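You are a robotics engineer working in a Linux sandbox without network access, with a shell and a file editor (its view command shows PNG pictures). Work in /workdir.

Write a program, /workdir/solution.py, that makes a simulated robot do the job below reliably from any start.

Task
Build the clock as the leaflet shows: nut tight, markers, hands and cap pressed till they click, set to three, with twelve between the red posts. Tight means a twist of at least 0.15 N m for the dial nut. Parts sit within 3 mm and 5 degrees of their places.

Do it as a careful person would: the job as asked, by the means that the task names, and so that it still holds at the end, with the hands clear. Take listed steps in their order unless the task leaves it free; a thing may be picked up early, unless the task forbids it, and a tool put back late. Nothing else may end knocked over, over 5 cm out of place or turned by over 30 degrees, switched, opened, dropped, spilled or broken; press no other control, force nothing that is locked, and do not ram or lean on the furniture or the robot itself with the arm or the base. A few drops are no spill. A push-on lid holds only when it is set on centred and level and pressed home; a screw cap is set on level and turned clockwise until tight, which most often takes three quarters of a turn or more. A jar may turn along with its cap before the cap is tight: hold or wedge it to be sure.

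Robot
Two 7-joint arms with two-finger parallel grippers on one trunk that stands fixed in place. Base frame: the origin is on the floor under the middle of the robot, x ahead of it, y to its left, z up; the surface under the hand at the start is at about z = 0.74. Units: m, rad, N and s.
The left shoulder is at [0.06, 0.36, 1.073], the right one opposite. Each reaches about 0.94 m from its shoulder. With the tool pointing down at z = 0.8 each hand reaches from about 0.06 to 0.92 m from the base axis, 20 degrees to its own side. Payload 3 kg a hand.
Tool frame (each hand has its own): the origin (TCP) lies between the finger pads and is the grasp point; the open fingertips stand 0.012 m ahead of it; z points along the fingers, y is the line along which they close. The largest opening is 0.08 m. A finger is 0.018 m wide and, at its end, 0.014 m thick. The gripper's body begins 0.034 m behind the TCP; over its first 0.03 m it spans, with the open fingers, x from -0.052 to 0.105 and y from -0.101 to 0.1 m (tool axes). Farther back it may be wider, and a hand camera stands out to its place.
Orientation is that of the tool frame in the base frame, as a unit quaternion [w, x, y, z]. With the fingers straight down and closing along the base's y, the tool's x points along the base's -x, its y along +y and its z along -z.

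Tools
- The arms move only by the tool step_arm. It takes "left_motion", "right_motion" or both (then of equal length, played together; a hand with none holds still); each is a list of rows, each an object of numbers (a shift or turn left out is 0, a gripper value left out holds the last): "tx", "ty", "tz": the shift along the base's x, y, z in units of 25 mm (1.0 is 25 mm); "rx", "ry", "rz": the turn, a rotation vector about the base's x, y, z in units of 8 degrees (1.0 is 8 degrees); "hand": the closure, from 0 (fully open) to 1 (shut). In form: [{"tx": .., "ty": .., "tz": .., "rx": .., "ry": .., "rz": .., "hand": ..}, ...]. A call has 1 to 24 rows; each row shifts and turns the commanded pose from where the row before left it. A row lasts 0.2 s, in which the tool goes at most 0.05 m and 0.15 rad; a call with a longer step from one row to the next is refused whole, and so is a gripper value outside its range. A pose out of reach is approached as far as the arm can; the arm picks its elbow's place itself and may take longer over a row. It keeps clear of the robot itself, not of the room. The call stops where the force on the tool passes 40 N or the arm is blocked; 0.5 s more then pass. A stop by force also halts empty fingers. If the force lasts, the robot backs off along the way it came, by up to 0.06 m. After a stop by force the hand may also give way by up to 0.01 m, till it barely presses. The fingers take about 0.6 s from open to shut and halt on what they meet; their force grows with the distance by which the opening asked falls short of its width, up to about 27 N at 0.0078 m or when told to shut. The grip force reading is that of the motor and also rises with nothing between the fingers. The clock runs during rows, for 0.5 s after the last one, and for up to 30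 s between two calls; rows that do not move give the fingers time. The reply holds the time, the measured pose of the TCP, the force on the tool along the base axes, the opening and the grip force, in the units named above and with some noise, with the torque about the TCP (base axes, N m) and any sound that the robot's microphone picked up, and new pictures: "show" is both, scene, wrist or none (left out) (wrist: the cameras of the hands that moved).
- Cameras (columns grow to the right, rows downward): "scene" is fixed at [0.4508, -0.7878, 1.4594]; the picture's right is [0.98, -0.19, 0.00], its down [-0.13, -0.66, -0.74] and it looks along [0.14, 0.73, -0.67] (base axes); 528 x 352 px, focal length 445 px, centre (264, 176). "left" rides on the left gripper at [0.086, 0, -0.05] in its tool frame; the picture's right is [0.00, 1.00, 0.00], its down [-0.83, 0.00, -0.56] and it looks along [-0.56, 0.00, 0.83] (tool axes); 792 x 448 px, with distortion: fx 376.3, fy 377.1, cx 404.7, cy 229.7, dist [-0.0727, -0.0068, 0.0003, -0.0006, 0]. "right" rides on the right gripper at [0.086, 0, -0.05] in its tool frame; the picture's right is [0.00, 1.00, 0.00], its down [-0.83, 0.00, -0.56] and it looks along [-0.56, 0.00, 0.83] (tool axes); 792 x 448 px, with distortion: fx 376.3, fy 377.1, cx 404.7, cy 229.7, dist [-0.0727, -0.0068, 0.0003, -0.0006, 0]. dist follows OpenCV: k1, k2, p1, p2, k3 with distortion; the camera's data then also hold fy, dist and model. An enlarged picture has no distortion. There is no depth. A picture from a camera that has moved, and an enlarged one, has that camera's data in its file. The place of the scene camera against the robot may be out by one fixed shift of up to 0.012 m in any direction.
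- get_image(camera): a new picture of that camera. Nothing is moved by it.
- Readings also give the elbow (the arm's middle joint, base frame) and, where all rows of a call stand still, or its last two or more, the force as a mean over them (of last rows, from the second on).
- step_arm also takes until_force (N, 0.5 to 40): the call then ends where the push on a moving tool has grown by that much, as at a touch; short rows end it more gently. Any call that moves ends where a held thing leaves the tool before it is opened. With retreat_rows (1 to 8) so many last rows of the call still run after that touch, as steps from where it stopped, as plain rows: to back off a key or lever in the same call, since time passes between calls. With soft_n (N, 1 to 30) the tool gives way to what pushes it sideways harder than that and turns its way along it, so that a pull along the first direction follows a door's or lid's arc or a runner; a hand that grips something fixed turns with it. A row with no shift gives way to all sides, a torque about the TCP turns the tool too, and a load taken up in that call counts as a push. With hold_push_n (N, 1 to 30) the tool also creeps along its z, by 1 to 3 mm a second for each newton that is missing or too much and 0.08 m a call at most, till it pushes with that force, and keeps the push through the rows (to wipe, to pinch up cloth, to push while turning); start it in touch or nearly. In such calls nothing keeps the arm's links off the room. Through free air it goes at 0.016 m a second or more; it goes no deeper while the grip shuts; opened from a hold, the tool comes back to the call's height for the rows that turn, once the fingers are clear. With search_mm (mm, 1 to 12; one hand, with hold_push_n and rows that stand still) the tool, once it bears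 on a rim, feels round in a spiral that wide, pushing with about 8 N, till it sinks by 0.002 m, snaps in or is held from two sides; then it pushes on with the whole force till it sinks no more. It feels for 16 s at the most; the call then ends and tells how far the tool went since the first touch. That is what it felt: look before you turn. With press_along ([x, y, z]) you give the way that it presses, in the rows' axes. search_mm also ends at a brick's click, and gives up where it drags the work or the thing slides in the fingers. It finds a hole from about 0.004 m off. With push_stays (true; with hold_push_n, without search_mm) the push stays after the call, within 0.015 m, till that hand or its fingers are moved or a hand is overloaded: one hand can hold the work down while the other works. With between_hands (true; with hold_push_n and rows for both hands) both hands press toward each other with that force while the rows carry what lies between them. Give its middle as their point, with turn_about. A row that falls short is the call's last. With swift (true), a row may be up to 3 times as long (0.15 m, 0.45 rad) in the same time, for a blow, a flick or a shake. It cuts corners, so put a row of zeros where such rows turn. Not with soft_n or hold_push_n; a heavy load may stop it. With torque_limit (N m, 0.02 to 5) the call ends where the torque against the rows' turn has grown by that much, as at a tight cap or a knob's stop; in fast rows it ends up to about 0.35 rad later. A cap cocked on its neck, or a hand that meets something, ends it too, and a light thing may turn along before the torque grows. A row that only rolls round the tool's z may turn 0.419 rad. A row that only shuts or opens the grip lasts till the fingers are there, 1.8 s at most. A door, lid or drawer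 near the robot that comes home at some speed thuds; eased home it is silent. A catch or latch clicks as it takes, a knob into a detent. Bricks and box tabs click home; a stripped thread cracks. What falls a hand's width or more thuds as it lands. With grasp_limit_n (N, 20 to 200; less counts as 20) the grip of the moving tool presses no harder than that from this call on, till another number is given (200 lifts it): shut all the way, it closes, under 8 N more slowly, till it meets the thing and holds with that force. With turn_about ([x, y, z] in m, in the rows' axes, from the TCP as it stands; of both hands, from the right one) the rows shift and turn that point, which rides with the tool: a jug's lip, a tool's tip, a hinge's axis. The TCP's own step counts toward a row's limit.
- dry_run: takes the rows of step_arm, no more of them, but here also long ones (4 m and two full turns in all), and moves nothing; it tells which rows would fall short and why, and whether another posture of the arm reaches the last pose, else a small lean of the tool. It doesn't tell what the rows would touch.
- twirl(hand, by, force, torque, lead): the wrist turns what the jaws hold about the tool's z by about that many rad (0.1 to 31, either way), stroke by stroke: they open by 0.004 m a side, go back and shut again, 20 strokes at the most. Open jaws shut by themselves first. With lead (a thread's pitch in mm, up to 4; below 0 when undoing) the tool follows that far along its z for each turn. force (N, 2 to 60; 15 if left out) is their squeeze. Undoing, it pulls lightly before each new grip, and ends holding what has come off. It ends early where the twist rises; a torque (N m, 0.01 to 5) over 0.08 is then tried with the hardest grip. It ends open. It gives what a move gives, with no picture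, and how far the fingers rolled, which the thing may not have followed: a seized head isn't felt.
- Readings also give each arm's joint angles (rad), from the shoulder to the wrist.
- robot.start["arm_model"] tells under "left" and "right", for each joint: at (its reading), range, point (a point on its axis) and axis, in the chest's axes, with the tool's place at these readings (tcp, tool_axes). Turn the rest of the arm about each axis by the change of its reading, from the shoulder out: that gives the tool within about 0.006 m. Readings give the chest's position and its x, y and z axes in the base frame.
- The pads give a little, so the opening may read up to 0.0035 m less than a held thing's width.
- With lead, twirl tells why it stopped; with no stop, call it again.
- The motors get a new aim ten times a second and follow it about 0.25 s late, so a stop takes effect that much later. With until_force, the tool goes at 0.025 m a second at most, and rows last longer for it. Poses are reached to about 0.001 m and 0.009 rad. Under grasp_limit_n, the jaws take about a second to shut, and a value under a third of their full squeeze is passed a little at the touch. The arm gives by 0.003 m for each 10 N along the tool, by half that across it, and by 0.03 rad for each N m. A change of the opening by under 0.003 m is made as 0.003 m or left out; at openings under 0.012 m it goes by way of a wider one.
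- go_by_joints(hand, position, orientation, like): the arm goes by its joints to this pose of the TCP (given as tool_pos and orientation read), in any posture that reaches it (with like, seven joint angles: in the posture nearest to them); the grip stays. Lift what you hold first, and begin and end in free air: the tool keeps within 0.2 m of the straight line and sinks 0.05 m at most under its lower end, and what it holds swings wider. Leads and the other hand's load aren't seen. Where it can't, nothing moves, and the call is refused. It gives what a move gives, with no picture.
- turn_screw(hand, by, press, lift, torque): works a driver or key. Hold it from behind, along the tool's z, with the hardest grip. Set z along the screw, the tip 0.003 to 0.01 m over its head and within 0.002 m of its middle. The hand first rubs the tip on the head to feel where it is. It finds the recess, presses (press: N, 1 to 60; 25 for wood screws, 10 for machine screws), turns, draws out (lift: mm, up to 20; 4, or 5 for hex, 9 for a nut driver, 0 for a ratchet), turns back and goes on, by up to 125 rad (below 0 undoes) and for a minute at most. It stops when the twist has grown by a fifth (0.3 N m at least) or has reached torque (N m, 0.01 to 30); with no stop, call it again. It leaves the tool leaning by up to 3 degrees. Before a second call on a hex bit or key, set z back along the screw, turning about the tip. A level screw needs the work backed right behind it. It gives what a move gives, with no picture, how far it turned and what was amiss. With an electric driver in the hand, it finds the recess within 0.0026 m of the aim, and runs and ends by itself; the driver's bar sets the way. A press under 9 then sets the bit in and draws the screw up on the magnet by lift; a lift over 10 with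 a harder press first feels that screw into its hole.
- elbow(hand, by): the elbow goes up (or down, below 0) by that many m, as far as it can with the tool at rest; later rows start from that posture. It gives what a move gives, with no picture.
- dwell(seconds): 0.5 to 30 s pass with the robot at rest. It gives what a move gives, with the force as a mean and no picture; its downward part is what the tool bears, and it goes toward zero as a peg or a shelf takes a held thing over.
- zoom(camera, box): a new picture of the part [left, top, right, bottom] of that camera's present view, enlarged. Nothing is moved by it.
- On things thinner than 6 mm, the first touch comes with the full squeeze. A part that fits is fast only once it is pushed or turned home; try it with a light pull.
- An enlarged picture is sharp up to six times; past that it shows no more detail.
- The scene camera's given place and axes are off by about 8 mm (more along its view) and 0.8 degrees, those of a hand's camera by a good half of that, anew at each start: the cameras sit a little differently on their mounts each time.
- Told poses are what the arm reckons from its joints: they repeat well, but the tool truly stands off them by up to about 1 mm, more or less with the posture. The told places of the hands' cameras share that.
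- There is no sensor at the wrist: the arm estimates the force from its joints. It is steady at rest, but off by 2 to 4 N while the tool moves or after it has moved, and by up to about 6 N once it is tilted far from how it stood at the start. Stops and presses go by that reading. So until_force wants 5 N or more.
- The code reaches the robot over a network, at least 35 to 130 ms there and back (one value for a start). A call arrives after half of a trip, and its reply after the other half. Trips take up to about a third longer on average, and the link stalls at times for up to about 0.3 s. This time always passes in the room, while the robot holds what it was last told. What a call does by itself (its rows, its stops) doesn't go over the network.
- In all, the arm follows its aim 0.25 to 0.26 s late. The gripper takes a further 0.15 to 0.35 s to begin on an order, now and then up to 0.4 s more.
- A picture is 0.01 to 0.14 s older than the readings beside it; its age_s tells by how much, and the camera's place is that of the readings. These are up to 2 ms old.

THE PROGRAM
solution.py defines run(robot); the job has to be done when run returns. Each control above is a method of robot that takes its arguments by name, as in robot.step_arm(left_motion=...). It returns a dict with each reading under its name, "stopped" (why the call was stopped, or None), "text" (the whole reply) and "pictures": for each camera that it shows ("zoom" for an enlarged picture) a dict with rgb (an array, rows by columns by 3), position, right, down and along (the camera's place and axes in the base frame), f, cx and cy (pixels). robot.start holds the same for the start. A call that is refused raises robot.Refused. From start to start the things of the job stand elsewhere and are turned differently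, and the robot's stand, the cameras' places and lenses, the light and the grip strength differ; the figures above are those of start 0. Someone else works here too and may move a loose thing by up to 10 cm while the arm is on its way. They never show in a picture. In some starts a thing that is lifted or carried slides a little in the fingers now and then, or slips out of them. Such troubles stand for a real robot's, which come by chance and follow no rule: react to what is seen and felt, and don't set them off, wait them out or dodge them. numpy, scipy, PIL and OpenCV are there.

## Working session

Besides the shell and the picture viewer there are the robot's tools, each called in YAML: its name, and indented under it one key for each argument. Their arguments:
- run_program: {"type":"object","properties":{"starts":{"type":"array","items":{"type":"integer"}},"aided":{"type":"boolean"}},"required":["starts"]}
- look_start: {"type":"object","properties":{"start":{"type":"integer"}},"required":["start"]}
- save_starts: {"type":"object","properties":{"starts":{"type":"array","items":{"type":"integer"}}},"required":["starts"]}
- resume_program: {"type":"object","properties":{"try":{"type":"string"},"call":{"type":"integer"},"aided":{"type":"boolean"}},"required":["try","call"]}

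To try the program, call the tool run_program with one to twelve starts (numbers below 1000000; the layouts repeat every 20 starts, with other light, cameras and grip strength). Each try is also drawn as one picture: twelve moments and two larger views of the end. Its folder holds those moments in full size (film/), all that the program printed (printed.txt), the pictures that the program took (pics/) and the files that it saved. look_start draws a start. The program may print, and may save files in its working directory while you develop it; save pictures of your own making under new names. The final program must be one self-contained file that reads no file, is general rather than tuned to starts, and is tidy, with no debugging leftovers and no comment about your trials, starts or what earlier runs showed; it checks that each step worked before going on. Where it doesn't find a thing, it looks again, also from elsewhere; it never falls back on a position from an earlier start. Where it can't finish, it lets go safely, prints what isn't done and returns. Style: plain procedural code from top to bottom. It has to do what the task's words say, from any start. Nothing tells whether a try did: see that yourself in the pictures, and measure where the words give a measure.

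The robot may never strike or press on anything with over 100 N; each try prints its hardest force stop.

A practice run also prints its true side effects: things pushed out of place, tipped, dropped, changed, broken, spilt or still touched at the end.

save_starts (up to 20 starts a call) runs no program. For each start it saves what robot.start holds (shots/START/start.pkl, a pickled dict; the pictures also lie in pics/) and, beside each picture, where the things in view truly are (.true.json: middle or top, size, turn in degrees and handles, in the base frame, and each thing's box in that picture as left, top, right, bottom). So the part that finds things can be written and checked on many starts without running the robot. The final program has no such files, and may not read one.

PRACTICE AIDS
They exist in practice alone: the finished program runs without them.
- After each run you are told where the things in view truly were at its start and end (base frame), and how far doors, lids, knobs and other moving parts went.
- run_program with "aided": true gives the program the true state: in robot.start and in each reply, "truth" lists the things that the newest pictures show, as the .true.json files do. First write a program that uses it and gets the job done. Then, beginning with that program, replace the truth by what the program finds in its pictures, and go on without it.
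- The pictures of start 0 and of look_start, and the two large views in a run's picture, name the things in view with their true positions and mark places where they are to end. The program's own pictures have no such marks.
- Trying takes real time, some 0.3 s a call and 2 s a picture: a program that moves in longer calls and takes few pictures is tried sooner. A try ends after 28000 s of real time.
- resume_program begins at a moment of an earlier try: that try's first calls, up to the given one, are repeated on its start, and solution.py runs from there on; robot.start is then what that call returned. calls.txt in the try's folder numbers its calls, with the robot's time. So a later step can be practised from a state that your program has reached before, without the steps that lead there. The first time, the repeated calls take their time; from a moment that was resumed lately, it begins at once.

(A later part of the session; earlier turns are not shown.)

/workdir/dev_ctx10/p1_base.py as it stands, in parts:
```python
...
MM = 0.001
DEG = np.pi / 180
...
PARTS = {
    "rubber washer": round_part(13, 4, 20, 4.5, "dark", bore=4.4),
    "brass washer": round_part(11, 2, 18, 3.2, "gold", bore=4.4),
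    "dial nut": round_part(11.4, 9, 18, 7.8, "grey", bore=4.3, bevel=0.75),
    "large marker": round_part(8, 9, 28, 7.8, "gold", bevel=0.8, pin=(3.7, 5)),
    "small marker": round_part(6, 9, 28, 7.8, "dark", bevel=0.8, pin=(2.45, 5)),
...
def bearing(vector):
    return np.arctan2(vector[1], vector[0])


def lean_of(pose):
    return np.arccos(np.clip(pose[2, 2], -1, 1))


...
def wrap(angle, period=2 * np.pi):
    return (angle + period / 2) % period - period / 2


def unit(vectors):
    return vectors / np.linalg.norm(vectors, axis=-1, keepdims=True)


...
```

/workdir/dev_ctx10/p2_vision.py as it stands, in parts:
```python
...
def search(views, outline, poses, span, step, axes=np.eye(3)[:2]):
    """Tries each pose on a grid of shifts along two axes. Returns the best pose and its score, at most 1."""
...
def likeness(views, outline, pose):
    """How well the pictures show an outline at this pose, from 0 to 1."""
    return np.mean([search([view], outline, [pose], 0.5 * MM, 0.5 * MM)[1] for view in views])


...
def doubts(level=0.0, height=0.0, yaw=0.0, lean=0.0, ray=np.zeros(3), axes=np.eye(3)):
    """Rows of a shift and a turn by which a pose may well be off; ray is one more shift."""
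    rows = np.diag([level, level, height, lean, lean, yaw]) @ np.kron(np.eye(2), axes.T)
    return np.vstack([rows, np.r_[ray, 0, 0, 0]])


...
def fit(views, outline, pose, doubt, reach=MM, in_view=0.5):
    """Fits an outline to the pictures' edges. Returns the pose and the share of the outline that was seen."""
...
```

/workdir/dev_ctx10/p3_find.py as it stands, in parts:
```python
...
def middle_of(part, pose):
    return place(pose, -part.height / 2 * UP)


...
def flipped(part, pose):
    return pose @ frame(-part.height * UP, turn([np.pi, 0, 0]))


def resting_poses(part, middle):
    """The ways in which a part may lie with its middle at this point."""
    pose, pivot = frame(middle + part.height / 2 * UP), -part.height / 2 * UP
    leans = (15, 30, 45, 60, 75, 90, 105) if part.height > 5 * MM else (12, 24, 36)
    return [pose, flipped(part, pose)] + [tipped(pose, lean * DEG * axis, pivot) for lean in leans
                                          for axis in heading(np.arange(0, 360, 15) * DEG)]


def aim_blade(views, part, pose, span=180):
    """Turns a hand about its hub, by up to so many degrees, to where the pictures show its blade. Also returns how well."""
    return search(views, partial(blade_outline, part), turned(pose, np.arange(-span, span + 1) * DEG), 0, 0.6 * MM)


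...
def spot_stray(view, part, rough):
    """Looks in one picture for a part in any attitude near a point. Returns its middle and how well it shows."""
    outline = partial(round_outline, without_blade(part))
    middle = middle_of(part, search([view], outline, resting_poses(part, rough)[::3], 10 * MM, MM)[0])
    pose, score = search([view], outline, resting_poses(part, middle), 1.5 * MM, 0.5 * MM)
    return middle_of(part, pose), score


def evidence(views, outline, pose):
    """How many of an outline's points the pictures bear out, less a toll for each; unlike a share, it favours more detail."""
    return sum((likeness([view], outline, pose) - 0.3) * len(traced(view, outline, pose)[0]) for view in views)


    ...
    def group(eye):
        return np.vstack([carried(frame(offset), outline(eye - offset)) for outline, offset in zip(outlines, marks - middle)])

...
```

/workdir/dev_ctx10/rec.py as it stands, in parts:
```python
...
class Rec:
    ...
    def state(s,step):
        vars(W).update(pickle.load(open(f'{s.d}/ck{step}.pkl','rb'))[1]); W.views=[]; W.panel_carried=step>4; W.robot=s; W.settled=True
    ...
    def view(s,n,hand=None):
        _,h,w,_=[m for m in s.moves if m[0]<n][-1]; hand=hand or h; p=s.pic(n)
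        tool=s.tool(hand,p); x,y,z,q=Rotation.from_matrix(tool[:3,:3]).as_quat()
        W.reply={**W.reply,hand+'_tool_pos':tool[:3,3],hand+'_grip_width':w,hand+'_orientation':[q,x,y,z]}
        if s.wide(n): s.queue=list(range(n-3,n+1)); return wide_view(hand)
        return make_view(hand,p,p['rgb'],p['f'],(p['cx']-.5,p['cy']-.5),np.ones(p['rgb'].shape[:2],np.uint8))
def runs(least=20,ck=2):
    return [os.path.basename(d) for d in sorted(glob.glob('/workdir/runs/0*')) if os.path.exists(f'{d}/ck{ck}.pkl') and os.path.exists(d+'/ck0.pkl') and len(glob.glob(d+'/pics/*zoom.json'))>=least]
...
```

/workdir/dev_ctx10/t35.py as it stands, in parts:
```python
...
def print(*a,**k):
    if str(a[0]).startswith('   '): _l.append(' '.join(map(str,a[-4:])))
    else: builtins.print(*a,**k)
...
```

```bash
cd /workdir && cat dev/p6b_mount.py dev/p9_run.py
```

```text
# ---------------------------------------------------------------- keeping track of the clock, whose cradle is loose

def shaft_point(height):
    return place(W.movement, [0, 0, height])


def hole_point(hour):
    return place(W.panel, hole_places()[hour])


def seat_point(name):
    """Where the middle of a part's foot belongs."""
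    return hole_point(W.hour) if PARTS[name].pin else shaft_point(SEATS[name])


def hand_for(point, preferred="left"):
    if W.held is not None:
        return W.held.hand
    return preferred if spare_reach(preferred, pose_at(point + 14 * MM * UP)) > 15 * MM else other(preferred)


def follow_clock(pose, former):
    """Moves all that is known of the clock on the table as one of its parts was seen to have moved."""
    now, before = (upright(np.r_[seen[:2, 3], 0], bearing(seen[:, 0])) for seen in (pose, former))
    change = now @ inverse(before)
    W.cradle, W.movement, W.panel = change @ W.cradle, change @ W.movement, change @ W.panel


def measure_dial(hand, point):
    """Measures the dial about a point, past what the hand may hold. Returns the picture."""
    view = hide_held(close_view(hand, point, 85 * MM))
    pose = search([view], dial_outline, turned(W.panel, np.arange(-3, 4) * DEG), 8 * MM, 0.7 * MM)[0]
    pose, seen = fit([view], dial_outline, pose, doubts(2 * MM, MM, DEG))
    print("   dial", (pose - W.panel)[:3, 3] * 1000, round(seen, 2))
    if seen < 0.5:
        raise Trouble("the panel is not where it was")
    follow_clock(pose, W.panel)
    W.panel = pose
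    return view


def measure_shaft(views, outline):
    """Measures where the shaft stands. With the panel on, the dial has been measured first."""
    pose = search(views, outline, [W.movement], (1.6 if W.panel_seated else 5) * MM, 0.4 * MM)[0]
    pose, seen = fit(views, outline, pose, doubts(MM, 0.3 * MM), 0.6 * MM)
    print("   shaft", (pose - W.movement)[:3, 3] * 1000, round(seen, 2), round(likeness(views, outline, pose), 2))
    if seen > 0.45:
        follow_clock(pose, W.movement)
    elif not W.panel_seated:
        raise Trouble("the shaft is not where it was")


def part_at(hand, name):
    """Looks whether a part stands on its seat or a little above it. Returns the pose of its foot, or None."""
    part, highest = without_blade(PARTS[name]), (10 if name == "dial nut" else 5) * MM
    outline = partial(round_outline, part)
    for yaw in (0, -60 * DEG):
        travel(hand, pose_at(seat_point(name) + 62 * MM * UP, yaw))
        if W.panel_seated:
            measure_dial(hand, seat_point(name))
        view = close_view(hand, [seat_point(name), seat_point(name) + 30 * MM * UP], part.radius + 10 * MM)
        if SEATS.get(name, 1) < SEATS["hour hand"]:
            measure_shaft([view], partial(shaft_outline, above=SEATS[name] + part.height + highest - 3 * MM))
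        foot = seat_point(name)
        poses = [upright(foot + (part.height + up) * UP) for up in np.arange(-1.5 * MM, highest, 0.4 * MM)]
        pose = search([view], outline, poses, 1.2 * MM, 0.4 * MM, [heading(yaw + np.pi / 2), np.zeros(3)])[0]
        pose, seen = fit([view], outline, pose, doubts(0.3 * MM, MM), 0.7 * MM)
        print("   sits", (pose[:3, 3] - foot - part.height * UP) * 1000, round(seen, 2), round(likeness([view], outline, pose), 2))
        if seen > 0.45 and tint_fits(view, name, pose):
            return pose @ frame(-part.height * UP)
    return None


def already_there(hand, name):
    """Whether an earlier attempt has left the part in its place."""
    there = W.attempt > 0 and W.held is None and part_at(hand, name) is not None
    W.lost, W.clicked = (None, W.clicked) if there else (W.lost, False)
    return there


def view_dial(hand, yaws):
    """Measures the dial from high up, at the handiest of these yaws. Returns the picture."""
    poses = [viewpoint(hand, W.panel[:3, 3], 0.25, yaw, 15 * DEG) for yaw in yaw_choices(hand, W.panel[:3, 3], yaws)]
    travel(hand, max(poses, key=lambda pose: min(spare_reach(hand, pose), 10 * MM) - cramped(hand, pose)))
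    set_jaws(hand, FULL_OPENING)
    return measure_dial(hand, W.panel[:3, 3])


def pointing_to(hour):
    return bearing(W.cradle[:, 0]) - hour * np.pi / 6


def blade_error(view, name):
    """The angle by which one of the clock's hands, which may droop, has to turn to point to its hour."""
    part, pointing = PARTS[name], pointing_to(HOURS[name])
    outline = partial(blade_outline, part)
    levels = turned(upright(seat_point(name) + part.height * UP, pointing), np.arange(-60, 61) * DEG)
    poses = [tipped(pose, droop * DEG * pose[:3, 1], -part.height / 2 * UP) for pose in levels for droop in (0, 3, 6, 9)]
    pose = search([view], outline, poses, 0, 0.6 * MM)[0]
    pose, seen = fit([view], outline, pose, doubts(0.3 * MM, MM, 3 * DEG, 2 * DEG))
    print("   blade", round(wrap(bearing(pose[:, 0]) - pointing) / DEG, 1), "droop", round(-np.arcsin(pose[2, 0]) / DEG, 1), round(seen, 2), round(likeness([view], outline, pose), 2))
    if seen < 0.4:
        raise Trouble(f"the {name} is not to be seen on the shaft")
    return wrap(pointing - bearing(pose[:, 0]))


# ---------------------------------------------------------------- putting parts on the shaft

def blade_yaw(pointing):
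    """The tool's yaw over the clock at which the held hand points this way."""
    hand = W.held.hand
    yaw = pointing - bearing((TOOL_DOWN @ W.held.pose[:3, :3])[:, 0])
    choices = [wrap(yaw) + turns * 2 * np.pi for turns in (-1, 0, 1)]
    return max(choices, key=lambda choice: spare_roll(hand, pose_at(W.movement[:3, 3], choice)))


def over_shaft(pointing=None):
    """Brings the held part just over the shaft's tip, measuring both. Returns the tool pose that has it on its seat."""
    hand, name, views = W.held.hand, W.held.name, []
    part, yaw = PARTS[name], 0.0 if pointing is None else blade_yaw(pointing)
    aside = max((yaw - 50 * DEG, yaw + 50 * DEG), key=lambda look: spare_roll(hand, pose_at(W.movement[:3, 3], look)))
    for look in (aside, yaw):
        beside = 13 * MM * bool(len(part.blade)) * heading(look + np.pi / 2)
        (move if views else travel)(hand, tool_with(shaft_point(SHAFT[-1][1]) + 12 * MM * UP + beside, look))
        if W.panel_seated and not views:
            measure_dial(hand, W.panel[:3, 3])
        tip = place(tool_now(hand) @ W.held.pose, [part_size(part), 0, -part.height])
        views.append(close_view(hand, [shaft_point(SEATS[name] - 8 * MM), held_point(), tip], part.radius + 7 * MM))
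        measure_held(views[-1])
    measure_shaft(views, partial(stack_outline, name))
    yaw = 0.0 if pointing is None else blade_yaw(pointing)
    move(hand, tool_with(shaft_point(SHAFT[-1][1] + 2.5 * MM), yaw), 0.05)
    return tool_with(seat_point(name), yaw)


def slide_on(hand, goal, slack, caught=0.0):
    """Lowers the held part to within some slack of its seat, feeling for the opening if it bears on a rim.
    Otherwise it is lifted off again, unless it is low enough to have been caught."""
    def within(height):
        print("   down", (pose_now(hand) - goal)[:3] * 1000)
        return W.clicked or pose_now(hand)[2] < goal[2] + height

    touch_down(hand, goal[2] - 2.5 * MM, step=1.5 * MM)
    if within(slack):
        return
    push(hand, 8, search_mm=2.5)
    if not within(min(slack, 4 * MM)):
        touch_down(hand, goal[2] - 2.5 * MM, step=1.5 * MM)
    if within(max(slack, caught)):
        return
    rise(hand)
    W.held.spoiled = W.attempt % 2 == 1
    raise Trouble(f"the {W.held.name} does not go on")


def press_with_fingers(hand, name, force):
    """Presses on a part's top with the fingertips, which stand to both sides of the shaft if it goes through."""
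    part = PARTS[name]
    pose = pose_at(seat_point(name) + (part.height + FINGERTIP) * UP)
    set_jaws(hand, 6 * MM if len(part.blade) else 3 * part.bore)
    travel(hand, raised(pose, 20 * MM))
    touch_down(hand, pose[2] - 3 * MM, step=1.2 * MM)
    push(hand, force)
    print("   top press", (pose_now(hand) - pose)[:3] * 1000, W.clicked)
    lift(hand, 30 * MM)


def fit_washer(name):
    hand = hand_for(shaft_point(SHAFT[-1][1]))
    if not already_there(hand, name):
        fetch(name, hand)
        slide_on(hand, over_shaft(), SHAFT[0][1] - SEATS[name] - 3 * MM)
        let_go()
    for _ in range(2):
        pose = part_at(hand, name)
        if pose is not None and pose[2, 3] < seat_point(name)[2] + 2.5 * MM:
            return
        press_with_fingers(hand, name, 6)
    W.lost = seat_point(name)
    raise Trouble(f"the {name} does not lie flat in its place")


def nut_is_tight(hand):
    """Whether a short further turn meets a twist well over the one asked for."""
    width = 2 * PARTS["dial nut"].radius
    if spare_roll(hand, W.aim[hand] - np.r_[0, 0, 0, 30 * DEG, 0, 0]) < 0:
        move(hand, W.aim[hand] + np.r_[0, 0, 0, 45 * DEG, 0, 0])
    gripped, start = grip(hand, width), W.aim[hand].copy()
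    stopped = play({hand: [start - np.r_[0, 0, 0, angle, 0, 0] for angle in np.arange(3, 16, 3) * DEG]}, torque_limit=NUT_TWIST)
    print("   twist", round((pose_now(hand) - start)[3] / DEG, 1), bool(stopped))
    return gripped and stopped is not None and "torque" in stopped


def twirl(hand, angle, lead):
    """Turns the nut clockwise stroke by stroke. Returns whether the twist has risen."""
    stopped = note(W.robot.twirl(hand=hand, by=angle, force=15, torque=NUT_TWIST, lead=lead / MM))["stopped"]
    follow_wrist(hand)
    return "twist" in (stopped or "")


def tighten_nut():
    """Starts the nut on its thread and runs it down, taking it afresh where it stands after every few turns."""
    hand, name = hand_for(shaft_point(SHAFT[-1][1])), "dial nut"
    part, tight = PARTS[name], False
    if not already_there(hand, name):
        fetch(name, hand)
        slide_on(hand, over_shaft(), 8.2 * MM, 13 * MM)
        W.held = None
        twirl(hand, 12, NUT_PITCH)
        lift(hand, 30 * MM)
    for _ in range(7):
        pose = part_at(hand, name)
        if pose is None:
            W.lost = seat_point(name)
            raise Trouble("the dial nut is not on the bush")
        left = max(pose[2, 3] - seat_point(name)[2], 0.0)
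        if tight and left < 2.5 * MM:
            return
        set_jaws(hand, 2 * part.radius + 10 * MM)
        move(hand, grip_pose(part, upright(seat_point(name) + (part.height + left / 2) * UP), W.aim[hand][3]), 0.05)
        tight = (twirl(hand, 31, NUT_PITCH / 2) or left < 1.5 * MM) and nut_is_tight(hand)
        set_jaws(hand, 2 * part.radius + 10 * MM)
        lift(hand, 30 * MM)
    raise Trouble("the dial nut does not come tight")


def turn_hand(hand, name, angle):
    """Turns a hand by its hub while it is still loose on the shaft."""
    part, seat = PARTS[name], seat_point(name)
    yaws = yaw_choices(hand, seat, pointing_to(HOURS[name]) - angle + np.array([0, np.pi]))
    yaw = next((yaw for yaw in yaws if spare_roll(hand, pose_at(seat, yaw + angle)) > 3 * DEG), yaws[0])
    goal = grip_pose(part, upright(seat + (part.height + MM) * UP), yaw)
    set_jaws(hand, 2 * part.radius + 8 * MM)
    travel(hand, raised(goal, 30 * MM))
    touch_down(hand, goal[2], step=3 * MM)
    set_jaws(hand, 0)
    play(lines({hand: W.aim[hand] + np.r_[0, 0, 0, angle, 0, 0]}, 0.03), torque_limit=0.25)
    set_jaws(hand, 2 * part.radius + 8 * MM)
    lift(hand, 30 * MM)


def fit_hand(name, preferred):
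    """A hand may turn in the jaws and is fast once it has clicked, so it is pressed home only when it is seen to point right.
    The look goes along its blade, which droops while it is loose."""
    hand, hour = hand_for(shaft_point(SHAFT[-1][1]), preferred), HOURS[name]
    if not already_there(hand, name):
        fetch(name, hand, pointing_to(hour))
        slide_on(hand, over_shaft(pointing_to(hour)), 3 * MM)
        let_go()
    for _ in range(6):
        if W.clicked:
            return
        error = blade_error(view_dial(hand, pointing_to(hour) + np.array([0, np.pi])), name)
        if abs(error) > (1.5 + W.attempt / 2) * DEG:
            turn_hand(hand, name, error)
        else:
            press_with_fingers(hand, name, 30)
    if not W.clicked:
        raise Trouble(f"the {name} does not click home at {hour}")


def click_home(hand, name):
    """Presses the held part home, and then with the fingertips if it has not clicked."""
    if W.held is not None:
        push(hand, 20)
        print("   pushed", W.clicked)
        let_go()
    for force in (28, 30, 30):
        if W.clicked:
            return
        if part_at(hand, name) is None:
            W.lost = seat_point(name)
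            raise Trouble(f"the {name} is not in its place")
        press_with_fingers(hand, name, force)
    if not W.clicked:
        raise Trouble(f"the {name} does not click")


def fit_cap():
    hand, name = hand_for(shaft_point(SHAFT[-1][1])), "cap"
    if not already_there(hand, name):
        fetch(name, hand)
        slide_on(hand, over_shaft(), 2.2 * MM)
    click_home(hand, name)


# ---------------------------------------------------------------- the markers

def over_hole(hour):
    """Brings the held marker just over its hole, measuring both. Returns the tool pose that has it on its seat."""
    hand, part = W.held.hand, PARTS[W.held.name]
    travel(hand, tool_with(hole_point(hour) + 60 * MM * UP, 0.0))
    measure_dial(hand, hole_point(hour))
    move(hand, tool_with(hole_point(hour) + (part.pin + 10 * MM) * UP, 0.0))
    view = close_view(hand, [hole_point(hour), held_point()], 14 * MM)
    measure_held(view)
    outline = partial(hole_outline, hole_kind(hour))
    hole = search([view], outline, [upright(hole_point(hour))], 2 * MM, 0.3 * MM)[0]
    hole, seen = fit([view], outline, hole, doubts(MM, 0.3 * MM), 0.6 * MM)
    print("   hole", hour, (hole[:3, 3] - hole_point(hour)) * 1000, round(seen, 2))
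    middle = (hole[:3, 3] + hole_point(hour)) / 2 if seen > 0.45 else hole_point(hour)
    move(hand, tool_with(middle + (part.pin + 2 * MM) * UP, 0.0), 0.03)
    return tool_with(middle, 0.0)


def set_marker(name):
    """Sets a marker into one of the empty holes of its size, the farthest first: those may need the right hand."""
    if W.attempt == 0:
        empty = [hour for hour in range(12) if hole_kind(hour) == name and hour not in W.filled]
        W.hour = max(empty, key=lambda hour: apart(hole_point(hour), shoulder("left")))
    hand = hand_for(hole_point(W.hour))
    if not already_there(hand, name):
        fetch(name, hand)
        slide_on(hand, over_hole(W.hour), 2.3 * MM)
    click_home(hand, name)
    W.filled.add(W.hour)


# ---------------------------------------------------------------- the job

def lift_hands():
    """Takes both hands up; one that holds nothing opens first."""
    rest()
    for hand in HANDS:
        follow_wrist(hand)
        if W.aim[hand][2] < W.table + CARRY - 3 * MM and (W.held is None or W.held.hand != hand):
            set_jaws(hand, min(opening(hand) + 8 * MM, FULL_OPENING))
        rise(hand)
        if np.abs(W.aim[hand][4:]).max() > 30 * DEG:
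            move(hand, roomy(hand, pose_at(W.aim[hand][:3], W.aim[hand][3])))


def regroup():
    """After a trouble: the hands up, and a fresh look at where the clock stands."""
    W.views.clear()
    lift_hands()
    if W.cradle is not None:
        measure_cradle(W.held.hand if W.held else hand_for(W.cradle[:3, 3] + 0.1 * UP))


def inspect_clock():
    """Checks from above that the markers and the cap are in their places and that the hands show three o'clock."""
    view = view_dial(hand_for(shaft_point(SHAFT[-1][1])), [(0, 40, -40)[W.attempt % 3] * DEG])
    for name, foot in [(hole_kind(hour), hole_point(hour)) for hour in range(12)] + [("cap", seat_point("cap"))]:
        part = PARTS[name]
        score = search([view], partial(round_outline, part), [upright(foot + part.height * UP)], 2 * MM, 0.5 * MM)[1]
        print("   final", name[:3], round(score, 2))
        if score < 0.35:
            raise Trouble(f"a {name} is not in its place")
    for name, hour in HOURS.items():
        error = abs(blade_error(view, name))
        print(f"The {name} is {error / DEG:.1f} degrees off {hour}.")
        if error > 5 * DEG:
            raise Trouble(f"the {name} does not point to {hour}")


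def troubles():
    """What may end an attempt. The last two arise when a picture leaves nothing to fit or no pose is left to choose from."""
    return Trouble, W.robot.Refused, ValueError, IndexError


def persist(name, step):
    """Tries a step until it has worked. Returns whether it has."""
    W.clicked = False
    for W.attempt in range(6):
        try:
            if W.attempt:
                regroup()
            step()
            return True
        except troubles() as trouble:
            print(f"Trouble with the {name}: {trouble}")
    return False


STEPS = [("right camera's calibration", partial(calibrate, "right")),
         ("left camera's calibration", partial(calibrate, "left")),
         ("movement", seat_movement),
         ("rubber washer", partial(fit_washer, "rubber washer")),
         ("panel", seat_panel),
         ("brass washer", partial(fit_washer, "brass washer")),
         ("dial nut", tighten_nut),
         *[(f"large marker {count + 1}", partial(set_marker, "large marker")) for count in range(4)],
         *[(f"small marker {count + 1}", partial(set_marker, "small marker")) for count in range(8)],
         ("hour hand", partial(fit_hand, "hour hand", "right")),
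         ("minute hand", partial(fit_hand, "minute hand", "left")),
         ("cap", fit_cap),
         ("last look at the clock", inspect_clock)]


def stand_back():
    """Sets down what a hand may still hold, and takes both hands away from the clock."""
    def free_hand():
        if W.held is not None and W.held.name == "movement":
            touch_down(W.held.hand, W.table + FINGERTIP + CASE_HEIGHT, step=4 * MM)
            let_go()
        elif W.held is not None:
            set_down()

    for action in (free_hand, free_hand, lift_hands, partial(park, "left"), partial(park, "right")):
        try:
            action()
        except troubles() as trouble:
            print(f"Trouble in standing back: {trouble}")


def run(robot):
    begin(robot)
    undone = [name for name, _ in dropwhile(lambda step: persist(*step), STEPS)]
    stand_back()
    print("Not done: " + ", ".join(undone) if undone else "The clock is built and set to three.")
```

```bash
cd /workdir && cat > dev/t47.py <<'E'
exec(open('/workdir/dev/rec.py').read())
r=Rec('056_start149'); r.state(18); vs=[r.view(776),r.view(780)]; part=PARTS['small marker']
rough=np.array([564.27,-78.27,804.54])*MM
outline=partial(fallen_outline,part)
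middle,sc=spot_stray(vs[0],part,rough); print(middle*1000,sc)
axes = [5 * unit(middle - vs[0].camera[:3, 3]), 0.3 * vs[0].camera[:3, 0]]
rows=[]
for pose in resting_poses(part, middle):
    p1,s1 = search(vs[:1], outline, [pose], 4 * MM, 0.5 * MM)
    p2,s2 = search(vs, outline, [p1], 4 * MM, 0.25 * MM, axes)
    p3=p2
    for reach in (MM,.6*MM): p3=fit(vs, outline, p3, doubts(MM, MM, lean=6*DEG, axes=p3[:3, :3]), reach)[0]
    rows.append((round(lean_of(pose)/DEG),round(bearing(-pose[:,2])/DEG),middle_of(part,p1)*1000,round(s1,2),middle_of(part,p2)*1000,round(s2,2),round(evidence(vs,outline,p2),1),round(evidence(vs,outline,p3),1),round(lean_of(p3)/DEG),round(bearing(-p3[:,2])/DEG)))
for x in sorted(rows,key=lambda x:-x[6])[:12]: print(x)
print()
for x in rows:
    if x[0]==90 and abs(wrap((x[1]+173)*DEG))<.5: print(x)
print()
for x in sorted(rows,key=lambda x:-x[7])[:8]: print(x)
E
python3 dev/t47.py; grep -h "stray" runs/*/log.txt | wc -l;  grep -l "   stray" runs/*/log.txt
```

```text
[564.27 -78.77 804.54] 0.6861130271469799
(15, -15, array([564.27, -78.27, 804.54]), np.float64(0.52), array([564.74, -78.47, 803.36]), np.float64(0.41), np.float64(32.5), np.float64(31.1), 18, -18)
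(30, -60, array([564.27, -78.77, 804.54]), np.float64(0.5), array([564.32, -78.27, 805.72]), np.float64(0.4), np.float64(32.1), np.float64(28.2), 29, -56)
(15, 0, array([564.27, -77.77, 804.54]), np.float64(0.5), array([564.59, -77.58, 804.54]), np.float64(0.36), np.float64(28.6), np.float64(25.3), 19, -9)
(15, 15, array([564.27, -77.77, 804.54]), np.float64(0.45), array([564.61, -78.04, 803.36]), np.float64(0.38), np.float64(28.2), np.float64(26.3), 15, 22)
(15, -30, array([564.27, -78.27, 804.54]), np.float64(0.54), array([564.74, -78.47, 803.36]), np.float64(0.38), np.float64(27.9), np.float64(29.0), 19, -26)
(60, -75, array([563.77, -78.77, 804.54]), np.float64(0.43), array([563.35, -78.07, 806.9 ]), np.float64(0.36), np.float64(27.8), np.float64(21.8), 62, -78)
(30, -45, array([564.77, -77.77, 804.54]), np.float64(0.5), array([564.98, -78.12, 803.36]), np.float64(0.41), np.float64(27.2), np.float64(23.5), 30, -51)
(15, -45, array([564.27, -78.27, 804.54]), np.float64(0.55), array([564.8 , -78.43, 803.36]), np.float64(0.37), np.float64(27.1), np.float64(25.1), 22, -38)
(60, -90, array([564.77, -77.77, 804.54]), np.float64(0.44), array([564.65, -78.31, 803.36]), np.float64(0.33), np.float64(25.2), np.float64(24.3), 57, -90)
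(30, -75, array([564.77, -78.27, 804.54]), np.float64(0.46), array([564.98, -78.62, 803.36]), np.float64(0.38), np.float64(25.1), np.float64(29.9), 33, -71)
(15, -120, array([563.27, -78.77, 804.54]), np.float64(0.38), array([561.92, -77.68, 809.27]), np.float64(0.34), np.float64(24.1), np.float64(21.1), 18, -109)
(30, -30, array([564.77, -78.27, 804.54]), np.float64(0.51), array([564.34, -77.11, 808.09]), np.float64(0.34), np.float64(23.9), np.float64(26.9), 28, -31)

(90, 165, array([565.27, -76.77, 804.54]), np.float64(0.23), array([565.97, -78.24, 799.81]), np.float64(0.17), np.float64(-21.0), np.float64(-21.4), 90, 165)
(90, 180, array([564.27, -78.77, 804.54]), np.float64(0.38), array([564.59, -78.58, 804.54]), np.float64(0.34), np.float64(21.4), np.float64(44.3), 92, -172)
(90, -165, array([563.77, -77.77, 804.54]), np.float64(0.37), array([563.63, -77.38, 805.72]), np.float64(0.34), np.float64(17.2), np.float64(43.6), 92, -172)
(90, -150, array([562.77, -75.77, 804.54]), np.float64(0.18), array([562.95, -75.19, 805.72]), np.float64(0.14), np.float64(-29.9), np.float64(-24.3), 87, -151)

(90, 180, array([564.27, -78.77, 804.54]), np.float64(0.38), array([564.59, -78.58, 804.54]), np.float64(0.34), np.float64(21.4), np.float64(44.3), 92, -172)
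(90, -165, array([563.77, -77.77, 804.54]), np.float64(0.37), array([563.63, -77.38, 805.72]), np.float64(0.34), np.float64(17.2), np.float64(43.6), 92, -172)
(105, -165, array([563.77, -77.77, 804.54]), np.float64(0.31), array([563.71, -77.81, 804.54]), np.float64(0.29), np.float64(8.8), np.float64(38.3), 97, -172)
(90, 15, array([564.27, -78.27, 804.54]), np.float64(0.29), array([564.27, -78.27, 804.54]), np.float64(0.31), np.float64(8.4), np.float64(33.3), 89, 9)
(90, 0, array([564.27, -78.77, 804.54]), np.float64(0.32), array([564.  , -78.46, 805.72]), np.float64(0.32), np.float64(15.3), np.float64(31.4), 89, 8)
(15, -15, array([564.27, -78.27, 804.54]), np.float64(0.52), array([564.74, -78.47, 803.36]), np.float64(0.41), np.float64(32.5), np.float64(31.1), 18, -18)
(30, -75, array([564.77, -78.27, 804.54]), np.float64(0.46), array([564.98, -78.62, 803.36]), np.float64(0.38), np.float64(25.1), np.float64(29.9), 33, -71)
(15, -30, array([564.27, -78.27, 804.54]), np.float64(0.54), array([564.74, -78.47, 803.36]), np.float64(0.38), np.float64(27.9), np.float64(29.0), 19, -26)
442
runs/025_start26/log.txt
runs/025_start9/log.txt
runs/026_start21/log.txt
runs/026_start24/log.txt
runs/026_start27/log.txt
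runs/026_start30/log.txt
runs/026_start32/log.txt
runs/026_start33/log.txt
runs/029_start36/log.txt
runs/029_start37/log.txt
runs/029_start38/log.txt
runs/029_start47/log.txt
runs/032_start50/log.txt
runs/033_start50/log.txt
runs/034_start50/log.txt
runs/035_start50/log.txt
runs/036_start50/log.txt
runs/037_start59/log.txt
runs/038_start59/log.txt
runs/039_start59/log.txt
runs/040_start64/log.txt
runs/040_start65/log.txt
runs/040_start67/log.txt
runs/040_start73/log.txt
runs/047_start86/log.txt
runs/047_start89/log.txt
runs/047_start99/log.txt
runs/051_start110/log.txt
runs/055_start126/log.txt
runs/055_start128/log.txt
runs/055_start129/log.txt
runs/055_start139/log.txt
runs/056_start143/log.txt
runs/056_start145/log.txt
runs/056_start146/log.txt
runs/056_start149/log.txt
```

```bash
cd /workdir && grep -n -B12 "   stray" runs/056_start149/log.txt | cut -c1-200 | head -60; cat dev/hook.py 2>/dev/null | head -80; ls dev | tr '\n' ' '
```

```text
504-  #585 t902 go_by_joints 0 [ 0.76  0.84  0.02  1.29 -0.03  1.01 -0.26] l [ 595.  -162.7  880.3] F[-0.  0.  1.] w0.0 
505-  #586 t903 step_arm 1  l [ 595.5 -163.2  862.6] F[-1. -0.  1.] w0.0 
506-   dial [ 0.23 -0.31 -0.09] 0.95
507-   sits [-1.02 -0.58  3.66] 0.0 0.14
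508-  #590 t905 step_arm 1  l [ 595.  -162.4  879. ] F[ 1.  2. -0.] w0.0 
509-  #591 t908 step_arm 11  l [566.   97.1 957.4] F[1. 0. 0.] w0.0 
510-  #597 t914 step_arm 4  l [549.9  72.7 880.2] F[-1. -0.  1.] w0.0 
511-  #598 t916 go_by_joints 0 [ 0.67  0.4  -0.09  2.03 -0.24  0.87 -0.81] l [550.3  72.5 879.7] F[ 0. -0.  2.] w0.0 
512-  #599 t917 step_arm 1  l [550.3  72.7 878.6] F[0. 0. 2.] w0.0 
513-  #602 t920 step_arm 3  l [553.7  70.7 879.7] F[-0.  0.  1.] w0.0 
514-  #603 t923 go_by_joints 0 [0.45 0.45 0.05 1.94 0.12 0.99 0.43] l [554.2  70.7 880.1] F[-0.  1.  1.] w0.0 
515-  #604 t923 step_arm 1  l [553.9  70.6 877.7] F[-0.  0.  1.] w0.0 
516:   stray small marker [553.2   73.91 757.86] [552.48  74.44 762.51] 0 -180 0.92 True
--
530-  #618 t951 step_arm 13 {'until_force': 9} l [561.2 -79.6 831.2] F[0. 0. 2.] w10.7 
531-  #619 t954 step_arm 12 {'until_force': 6.0} l [561.5 -79.4 818.5] F[-1.  1.  2.] w10.7 stopped in row 12 (left hand): the force on the tool changed by as much as was asked; the commanded pose now
532-   set down 0 [ 1.21 -0.54 -0.38]
533-  #620 t955 step_arm 1{'hand': 0.74125}  l [561.5 -79.5 818.5] F[-1.  1.  2.] w20.8 
534-  #621 t956 step_arm 2  l [561.  -78.8 848.4] F[-1. -0. -0.] w20.8 
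535-  #622 t957 step_arm 1  l [560.7 -78.2 879.6] F[-2. -0.  2.] w20.8 
536-  #623 t958 step_arm 1  l [560.9 -78.4 879.9] F[-3.  0.  2.] w20.8 
537-  #624 t959 step_arm 4  l [566.1 -82.4 958.2] F[1. 0. 1.] w20.8 
538-  #630 t968 step_arm 3  l [566.4 -81.3 925.3] F[ 0. -0.  3.] w20.8 
539-  #631 t970 go_by_joints 0 [ 0.74  0.68 -0.01  1.41 -0.08  1.3  -0.28] l [565.6 -81.  924.7] F[-0.  1.  0.] w20.8 
540-  #634 t972 step_arm 3  l [570.  -80.2 925.2] F[-1. -2.  1.] w20.8 
541-  #635 t976 go_by_joints 0 [0.53 0.6  0.15 1.59 0.18 1.07 1.09] l [569.7 -80.5 924.8] F[ 0. -0.  0.] w20.8 
542:   stray small marker [567.92 -78.36 804.61] [566.9  -78.71 808.58] 1 -43 0.93 True
--
631-== step 18 small marker 8 call 731 real 891 elbow y 0.31
632-  #732 t1090 step_arm 1{'hand': 0.7250000000000001}  l [583.7 -90.9 833.4] F[-0.  1.  2.] w20.5 
633-  #733 t1091 step_arm 2  l [584.  -91.1 880.7] F[-1.  0.  0.] w20.5 
634-  #734 t1092 step_arm 5  l [579.4  75.4 879.4] F[-1.  1.  0.] w20.5 
635-   part small marker [579.07  74.97 767.07] 0.87 True
636-  #737 t1095 step_arm 2  l [579.7  74.8 800.8] F[-2. -1.  1.] w20.5 
637-   part small marker [577.87  75.96 769.15] 0.89 True
638-  #740 t1097 step_arm 2  l [578.8  74.4 879.4] F[-1.  0.  1.] w20.5 
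639-  #741 t1098 step_arm 2  l [576.4  75.2 883.5] F[-1.  1.  2.] w20.5 
640-  #742 t1100 go_by_joints 0 [ 0.61  0.44 -0.06  1.95 -0.25  0.91 -0.84] l [575.8  74.  883.2] F[-0.  0.  2.] w20.5 
641-  #745 t1104 step_arm 3  l [580.1  72.6 883.9] F[-0.  0.  1.] w20.5 
642-  #746 t1106 go_by_joints 0 [0.41 0.5  0.07 1.84 0.09 1.03 0.42] l [580.1  71.8 883.5] F[0. 1. 1.] w20.5 
643:   stray small marker [579.07  75.24 763.22] [578.19  75.7  762.87] 180 90 0.8 True
--
658-  #761 t1140 step_arm 12 {'until_force': 6.0} l [556.5 -79.  812.3] F[0. 5. 3.] w10.7  stopped in row 7 (left hand): the force on the tool changed by as much as was asked; the commanded pose now l
659-   set down 90 [0.37 0.42 6.45]
660-  #762 t1141 step_arm 1{'hand': 0.74125}  l [556.4 -79.1 812.3] F[0. 4. 2.] w20.8 
661-  #763 t1142 step_arm 2  l [555.8 -79.3 842.5] F[-0.  4.  0.] w20.8 
662-  #764 t1143 step_arm 1  l [556.5 -79.3 879.5] F[-0.  3.  2.] w20.8 
663-  #765 t1146 step_arm 12  l [556.  -79.6 879.9] F[1. 1. 2.] w20.8 
664-  #766 t1148 step_arm 3  l [565.1 -82.  957.1] F[-0.  1. -0.] w20.8 
665-  #767 t1152 go_by_joints 0 [0.57 0.69 0.11 1.31 0.17 1.44 0.63] l [565.8 -82.4 957.6] F[0. 0. 1.] w20.8 
666-  #773 t1162 step_arm 3  l [562.4 -80.9 925. ] F[0. 0. 1.] w20.8 
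667-  #774 t1164 go_by_joints 0 [ 0.74  0.67 -0.    1.43 -0.07  1.29 -0.28] l [562.8 -80.7 925.3] F[-1. -0.  1.] w20.8 
668-  #777 t1166 step_arm 3  l [566.9 -79.8 925.1] F[-1.  0.  0.] w20.8 
669-  #778 t1170 go_by_joints 0 [0.52 0.59 0.17 1.61 0.18 1.06 1.09] l [567.  -80.2 924.3] F[0. 1. 1.] w20.8 
670:   stray small marker [564.27 -78.27 804.54] [565.7  -77.84 800.37] 75 92 0.53 True
--
681-  #821 t1215 step_arm 1  l [ 499.4  350.  1199.8] F[0. 0. 1.] w20.8 
682-  #822 t1217 step_arm 6  r [ 509.8 -299.6 1080.1] F[ 1. -1.  0.] w20.5 
683-  #828 t1220 step_arm 3  r [ 419.4 -329.9 1019.9] F[4. 0. 0.] w20.5 
684-  #834 t1225 step_arm 5  r [ 600.2 -350.1 1019.4] F[ 0.  0. -0.] w20.5 


# ================= DEV HOOK =================
import pickle as _pk, os as _os, time as _time, traceback as _tb, builtins as _bi, re as _re
_log = open('log.txt', 'w')
np.set_printoptions(suppress=True, precision=2, linewidth=200)
def print(*a):
    _bi.print(*a, file=_log, flush=True)
    if str(a[0]).startswith(('Trouble', 'Warning')): _bi.print(str(a[0]).replace('Trouble with the ', '')[:110])
class _Rob:
    def __init__(s, r): s.r = r; s.n = 0; s.ey = 0; s.h = 'left'; s.start = r.start; s.Refused = r.Refused
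    def __getattr__(s, name):
        f = getattr(s.r, name)
        def g(**k):
            s.n += 1
            rep = f(**k)
            if 'truth' in rep: s.truth = rep['truth']
            if name != 'zoom':
                h = k.get('hand') or ('left' if 'left_motion' in k else 'right' if 'right_motion' in k else getattr(s, 'h', 'left')); s.h = h
                opts = {a: b for a, b in k.items() if not a.endswith('_motion')}
                s.ey = max(s.ey, rep['left_elbow'][1]); opts = {a: b for a, b in opts.items() if a not in ('hand', 'position', 'orientation', 'like', 'grasp_limit_n')}
                if name == 'go_by_joints': opts = np.array(rep[h + '_joint angles'])
                rows = k.get(h + '_motion', [])
                extra = _re.sub(r'stops so far: \d+, the hardest at \d+ N', '', ' '.join(l for l in rep['text'].split('\n') if not _re.match(r'(left_|right_|time|chest|\w+ joints allow)', l)))
                hs = HANDS if 'left_motion' in k and 'right_motion' in k or name == 'dwell' and getattr(W, 'two', 0) else [h]
                if name != 'dwell' or VERBOSE: print(f"  #{s.n} t{rep['time']:.0f} {name} {len(rows)}{rows[0] if len(rows)==1 and 'hand' in rows[0] else ''} {opts if len(opts) else ''}", *[f"{h[0]} {np.array(rep[h+'_tool_pos'])*1000} F{np.round(rep[h+'_contact_force'],0)} w{rep[h+'_grip_width']*1000:.1f}" + (f" EY{rep['left_elbow'][1]:.2f} {np.array(rep['left_joint angles'])}" if h == 'left' and rep['left_elbow'][1] > 0.395 else '') for h in hs], extra[:400])
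            return rep
        return g
_fit, _cv, _wv, _pics = fit, close_view, wide_view, []
def _flush():
    while _pics:
        n, v = _pics.pop(0)
        im = np.clip(np.exp(v.shade) - 16, 0, 255).astype('u1')[..., ::-1].copy()
        im[v.clear == 0] = im[v.clear == 0] * 0.75 + 20
        for k, (o, p, seen) in enumerate(list(v.marks.values())[-14:]):
            if getattr(o, 'func', None) is held_outline: o = partial(round_outline, *o.args)
            for q in traced(v, o, p)[1]:
                if np.abs(q).max() < 5000: cv2.circle(im, (int(q[0] * 16), int(q[1] * 16)), 20, (255, 255, 0) if seen > .6 else (0, 0, 255), -1, cv2.LINE_AA, 4)
            if k < 4: cv2.putText(im, f'{seen:.2f}', (5, 60 + 25 * k), 0, .8, (0, 255, 255), 2)
        cv2.putText(im, f'#{n}', (5, 28), 0, 1, (0, 255, 0), 2)
        cv2.imwrite(f'v{n:04d}.jpg', im)
        if KEEP:
            u = SimpleNamespace(**vars(v)); u.rgb = cv2.imencode('.png', np.clip(np.exp(v.shade) - 15.5, 0, 255).astype('u1'))[1]; u.clear = cv2.imencode('.png', v.clear)[1]
            u.fields = {}; u.marks = {k: m[1:] for k, m in v.marks.items()}; del u.shade; _pk.dump(u, open(f'v{n:04d}.pkl', 'wb'))
def fit(views, outline, pose, doubt, reach=MM, in_view=0.5):
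    p, seen = _fit(views, outline, pose, doubt, reach, in_view)
    for v in views:
        if hasattr(v, 'marks'): v.marks[(getattr(getattr(outline, 'func', outline), '__name__', '').replace('case', 'movement'), *np.round(p[:2, 3] * 40))] = (outline, p, seen)
    return p, seen
def _keep(v):
    if len(_pics) > 6: keep = _pics[-5:]; del _pics[-5:]; _flush(); _pics.extend(keep)
    v.marks = {}; _pics.append((W.robot.n, v)); return v
def close_view(*a, **k): return _keep(_cv(*a, **k))
def wide_view(*a, **k): return _keep(_wv(*a, **k))
def _save(i):
    d = {k: v for k, v in vars(W).items() if k != 'robot'}
    d['examined'] = None
    d['views'] = [SimpleNamespace(**{**vars(v), 'fields': {}, 'marks': {}, 'shade': v.shade.astype('f2')}) for v in W.views[-6:]]
    _pk.dump((W.robot.n, d), open(f'ck{i}.pkl', 'wb'))
def run(robot):
    rob = _Rob(robot); first = 0; t0 = _time.time()
    if RESUME:
        first = RESUME[1]; rob.n, d = _pk.load(open(f'/workdir/runs/{RESUME[0]}/ck{first}.pkl', 'rb')); vars(W).update(d); W.robot = rob; W.examined = None; W.failed_grips = []; W.pushed = getattr(W, 'pushed', 0.0)
        for v in W.views: v.shade = v.shade.astype('f4')
    else:
        begin(rob)
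    try:
        for i, (name, step) in list(enumerate(STEPS))[first:LAST]:
            if not W.settled: rest()
            _save(i); print(f'== step {i} {name} call {rob.n} real {_time.time()-t0:.0f} elbow y {rob.ey:.2f}'); rob.ey = 0
            if not persist(name, step): _bi.print('GAVE UP', name); break
        if LAST is None: stand_back()
        rest(); _save(i + 1); print(f'== step {i+1} end call {rob.n}')
    except Exception:
        print(_tb.format_exc()[-900:]); _bi.print('FAILED')
    _flush()
ba.py build.sh collect.py data.py ed.py final.sh geo.py hook.py l.sh lib0.py lint.py m.py m2.py mont.py p1_base.py p2_vision.py p3_find.py p4_handle.py p5_movement.py p6_parts.py p6b_mount.py p7_panel.py p9_run.py r.sh rec.py s.sh st.sh t1.py t10.py t11.py t12.py t13.py t14.py t15.py t16.py t17.py t18.py t19.py t2.py t20.py t21.py t22.py t23.py t24.py t25.py t26.py t27.py t28.py t29.py t3.py t30.py t31.py t32.py t33.py t34.py t35.py t36.py t37.py t38.py t39.py t4.py t40.py t41.py t42.py t43.py t44.py t45.py t46.py t47.py t5.py t6.py t7.py t8.py t9.py th.py util.py x_probe.txt x_scatter.txt 
```

```bash
cd /workdir && cat > dev/t48.py <<'E'
exec(open('/workdir/dev/rec.py').read())
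def new_stray(views, part, rough):
    outline, tries, fits = partial(fallen_outline, part), [], []
    middle = spot_stray(views[0], part, rough)[0]
    axes = [5 * unit(middle - views[0].camera[:3, 3]), 0.3 * views[0].camera[:3, 0]]
    for pose in resting_poses(part, middle):
        pose = search(views[:1], outline, [pose], 4 * MM, 0.5 * MM)[0]
        pose = search(views, outline, [pose], 4 * MM, 0.25 * MM, axes)[0]
        tries.append(fit(views, outline, pose, doubts(MM, MM, lean=6 * DEG * bool(tries), axes=pose[:3, :3]))[0])
    leaning_tries = sorted(tries, key=lambda pose: -evidence(views, outline, pose))[:8]
    for pose, lean in [(tries[0], 0.0), *((pose, 6 * DEG) for pose in leaning_tries)]:
        pose = fit(views, outline, pose, doubts(MM, MM, lean=lean, axes=pose[:3, :3]), 0.6 * MM)[0]
        fits += [pose, flipped(part, pose)]
    if len(part.blade):
        outline = partial(round_outline, part)
        fits = [aim_blade(views, part, pose)[0] for pose in fits]
        fits = [fit(views, outline, pose, doubts(MM, MM, 3 * DEG, 3 * DEG, axes=pose[:3, :3]), 0.6 * MM)[0] for pose in fits]
    favours = [1.1 if abs(wrap(lean_of(pose), np.pi / 2)) < 4 * DEG else 1 for pose in fits]  # for standing or lying level
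    best = fits[np.argmax([favour * evidence(views, outline, pose) for favour, pose in zip(favours, fits)])]
    return best, likeness(views, partial(round_outline, part), best)
sel=sys.argv[1:]
for run in runs(20,2):
    if run[:3]<'040' or (sel and not any(s in run for s in sel)): continue
    L=open(f'/workdir/runs/{run}/log.txt').read().split('\n')
    if not any(l.startswith('   stray') for l in L): continue
    r=Rec(run); step=0; last=0; done=0
    for l in L:
        m=re.match(r'== step (\d+)',l)
        if m: step=int(m.group(1))
        m=re.match(r'  #(\d+)',l)
        if m: last=int(m.group(1))
        m=re.match(r'   stray (.*?) \[([^\]]*)\] \[([^\]]*)\] (-?\d+) (-?\d+) ([\d.]+) (\w+)',l)
        if m and done<7:
            after=[n for n in r.ends if n>last][:1]; before=[n for n in r.ends if n<=last][-1:]
            if not after or after[0] not in r.files or before[0] not in r.files: continue
            done+=1
            r.state(step); part=PARTS[m.group(1)]; vs=[r.view(before[0]),r.view(after[0])]; rough=np.array(m.group(2).split(),float)*MM
            out=[]
            for f in (fit_stray,new_stray):
                t=time.time(); p,s=f(vs,part,rough)
                out.append(f"{np.round(middle_of(part,p)*1000,1)} {lean_of(p)/DEG:.0f} {bearing(-p[:,2])/DEG:.0f} s{s:.2f} e{evidence(vs,partial(fallen_outline,part),p):.0f} t{time.time()-t:.0f}")
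            print(run[4:],after[0],m.group(1)[:7],'|',out[0],'|',out[1],flush=True)
E
timeout 570 python3 dev/t48.py 055 056
```

```text
start126 702 hour ha | [ 353.2 -403.7  752.7] 0 -72 s0.88 e111 t6 | [ 353.2 -403.7  752.7] 0 -58 s0.88 e111 t8
start128 667 small m | [592.8  76.3 763.9] 0 -180 s0.89 e90 t2 | [592.8  76.3 763.9] 0 -180 s0.89 e90 t6
start128 772 small m | [632.5 -86.4 761. ] 105 -13 s0.17 e-9 t2 | [632.5 -86.4 761. ] 105 -13 s0.17 e-9 t5
start128 787 small m | [ 527.  -153.3  783.4] 61 -44 s0.24 e-6 t2 | [ 527.  -153.3  783.4] 61 -44 s0.24 e-6 t5
start128 814 small m | [672.  -85.4 780.6] 80 15 s0.29 e3 t2 | [672.  -85.4 780.6] 80 15 s0.29 e3 t6
start128 831 small m | [660.4 -37.7 763.7] 87 17 s0.36 e16 t2 | [660.4 -37.7 763.7] 87 17 s0.36 e16 t6
start128 873 small m | [656.2 -78.8 747.5] 94 -162 s0.35 e12 t2 | [656.2 -78.8 747.5] 94 -162 s0.35 e12 t5
start128 884 small m | [473.2 -62.9 743.4] 73 108 s0.29 e5 t2 | [473.2 -62.9 743.4] 73 108 s0.29 e5 t6
start129 522 large m | [ 671.1 -228.9  781.6] 61 -94 s0.13 e-24 t2 | [ 671.1 -228.9  781.6] 61 -94 s0.13 e-24 t5
start129 540 large m | [ 673.2 -227.2  777.9] 58 -87 s0.11 e-23 t2 | [ 673.2 -227.2  777.9] 58 -87 s0.11 e-23 t6
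start139 709 hour ha | [ 352.8 -403.4  753.6] 1 128 s0.82 e93 t6 | [ 352.8 -403.4  753.6] 1 131 s0.82 e93 t8
start143 692 small m | [579.9  51.7 740.8] 61 178 s0.47 e26 t2 | [579.2  53.7 746.3] 90 -95 s0.60 e44 t6
start143 727 small m | [579.1  53.9 745.9] 92 -97 s0.60 e40 t2 | [579.1  53.9 745.9] 92 -97 s0.60 e40 t6
start143 776 small m | [683.4  71.  741.3] 13 1 s0.29 e5 t2 | [683.4  71.  741.3] 13 1 s0.29 e5 t6
start143 854 small m | [454.6  -6.9 760. ] 77 -180 s0.33 e38 t2 | [454.6  -6.9 760. ] 77 -180 s0.33 e38 t6
start143 867 small m | [ 554.3 -391.3  749.6] 15 -34 s0.45 e13 t2 | [ 554.5 -391.6  749.2] 18 -41 s0.46 e14 t6
start143 883 small m | [464.8 104.3 768.8] 70 -180 s0.25 e5 t2 | [464.2  93.8 746. ] 67 -179 s0.32 e13 t6
start143 895 small m | [465.7 129.8 743. ] 72 -179 s0.33 e18 t2 | [465.7 129.8 743. ] 72 -179 s0.33 e18 t6
start145 429 small m | [584.  259.1 762.6] 0 -35 s0.92 e92 t2 | [584.  259.1 763.3] 0 -56 s0.92 e92 t6
start146 698 hour ha | [ 352.6 -403.4  753.6] 0 -106 s0.88 e110 t6 | [ 352.6 -403.4  753.6] 0 76 s0.88 e110 t8
start149 606 small m | [552.5  74.6 763.6] 4 -85 s0.92 e95 t2 | [552.5  74.5 763.2] 0 -180 s0.92 e94 t5
start149 637 small m | [566.9 -78.6 809.3] 1 50 s0.93 e95 t2 | [566.9 -78.6 809.3] 1 50 s0.93 e95 t5
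start149 748 small m | [578.4  75.2 762.5] 179 147 s0.80 e106 t2 | [578.4  75.2 762.5] 179 147 s0.80 e106 t5
start149 780 small m | [564.8 -78.6 803.7] 18 -18 s0.47 e31 t2 | [563.7 -78.1 806.1] 91 -172 s0.73 e49 t6
start149 861 small m | [405.4  30.  769. ] 101 -0 s0.32 e21 t2 | [405.4  30.  769. ] 101 -0 s0.32 e21 t6
start149 956 small m | [564.  -78.1 804.6] 58 -76 s0.51 e33 t2 | [564.  -78.2 805.4] 91 -172 s0.72 e51 t6
start149 970 small m | [747.6 170.3 756.1] 29 -163 s0.70 e36 t2 | [747.6 170.3 756.1] 29 -163 s0.70 e36 t5
```

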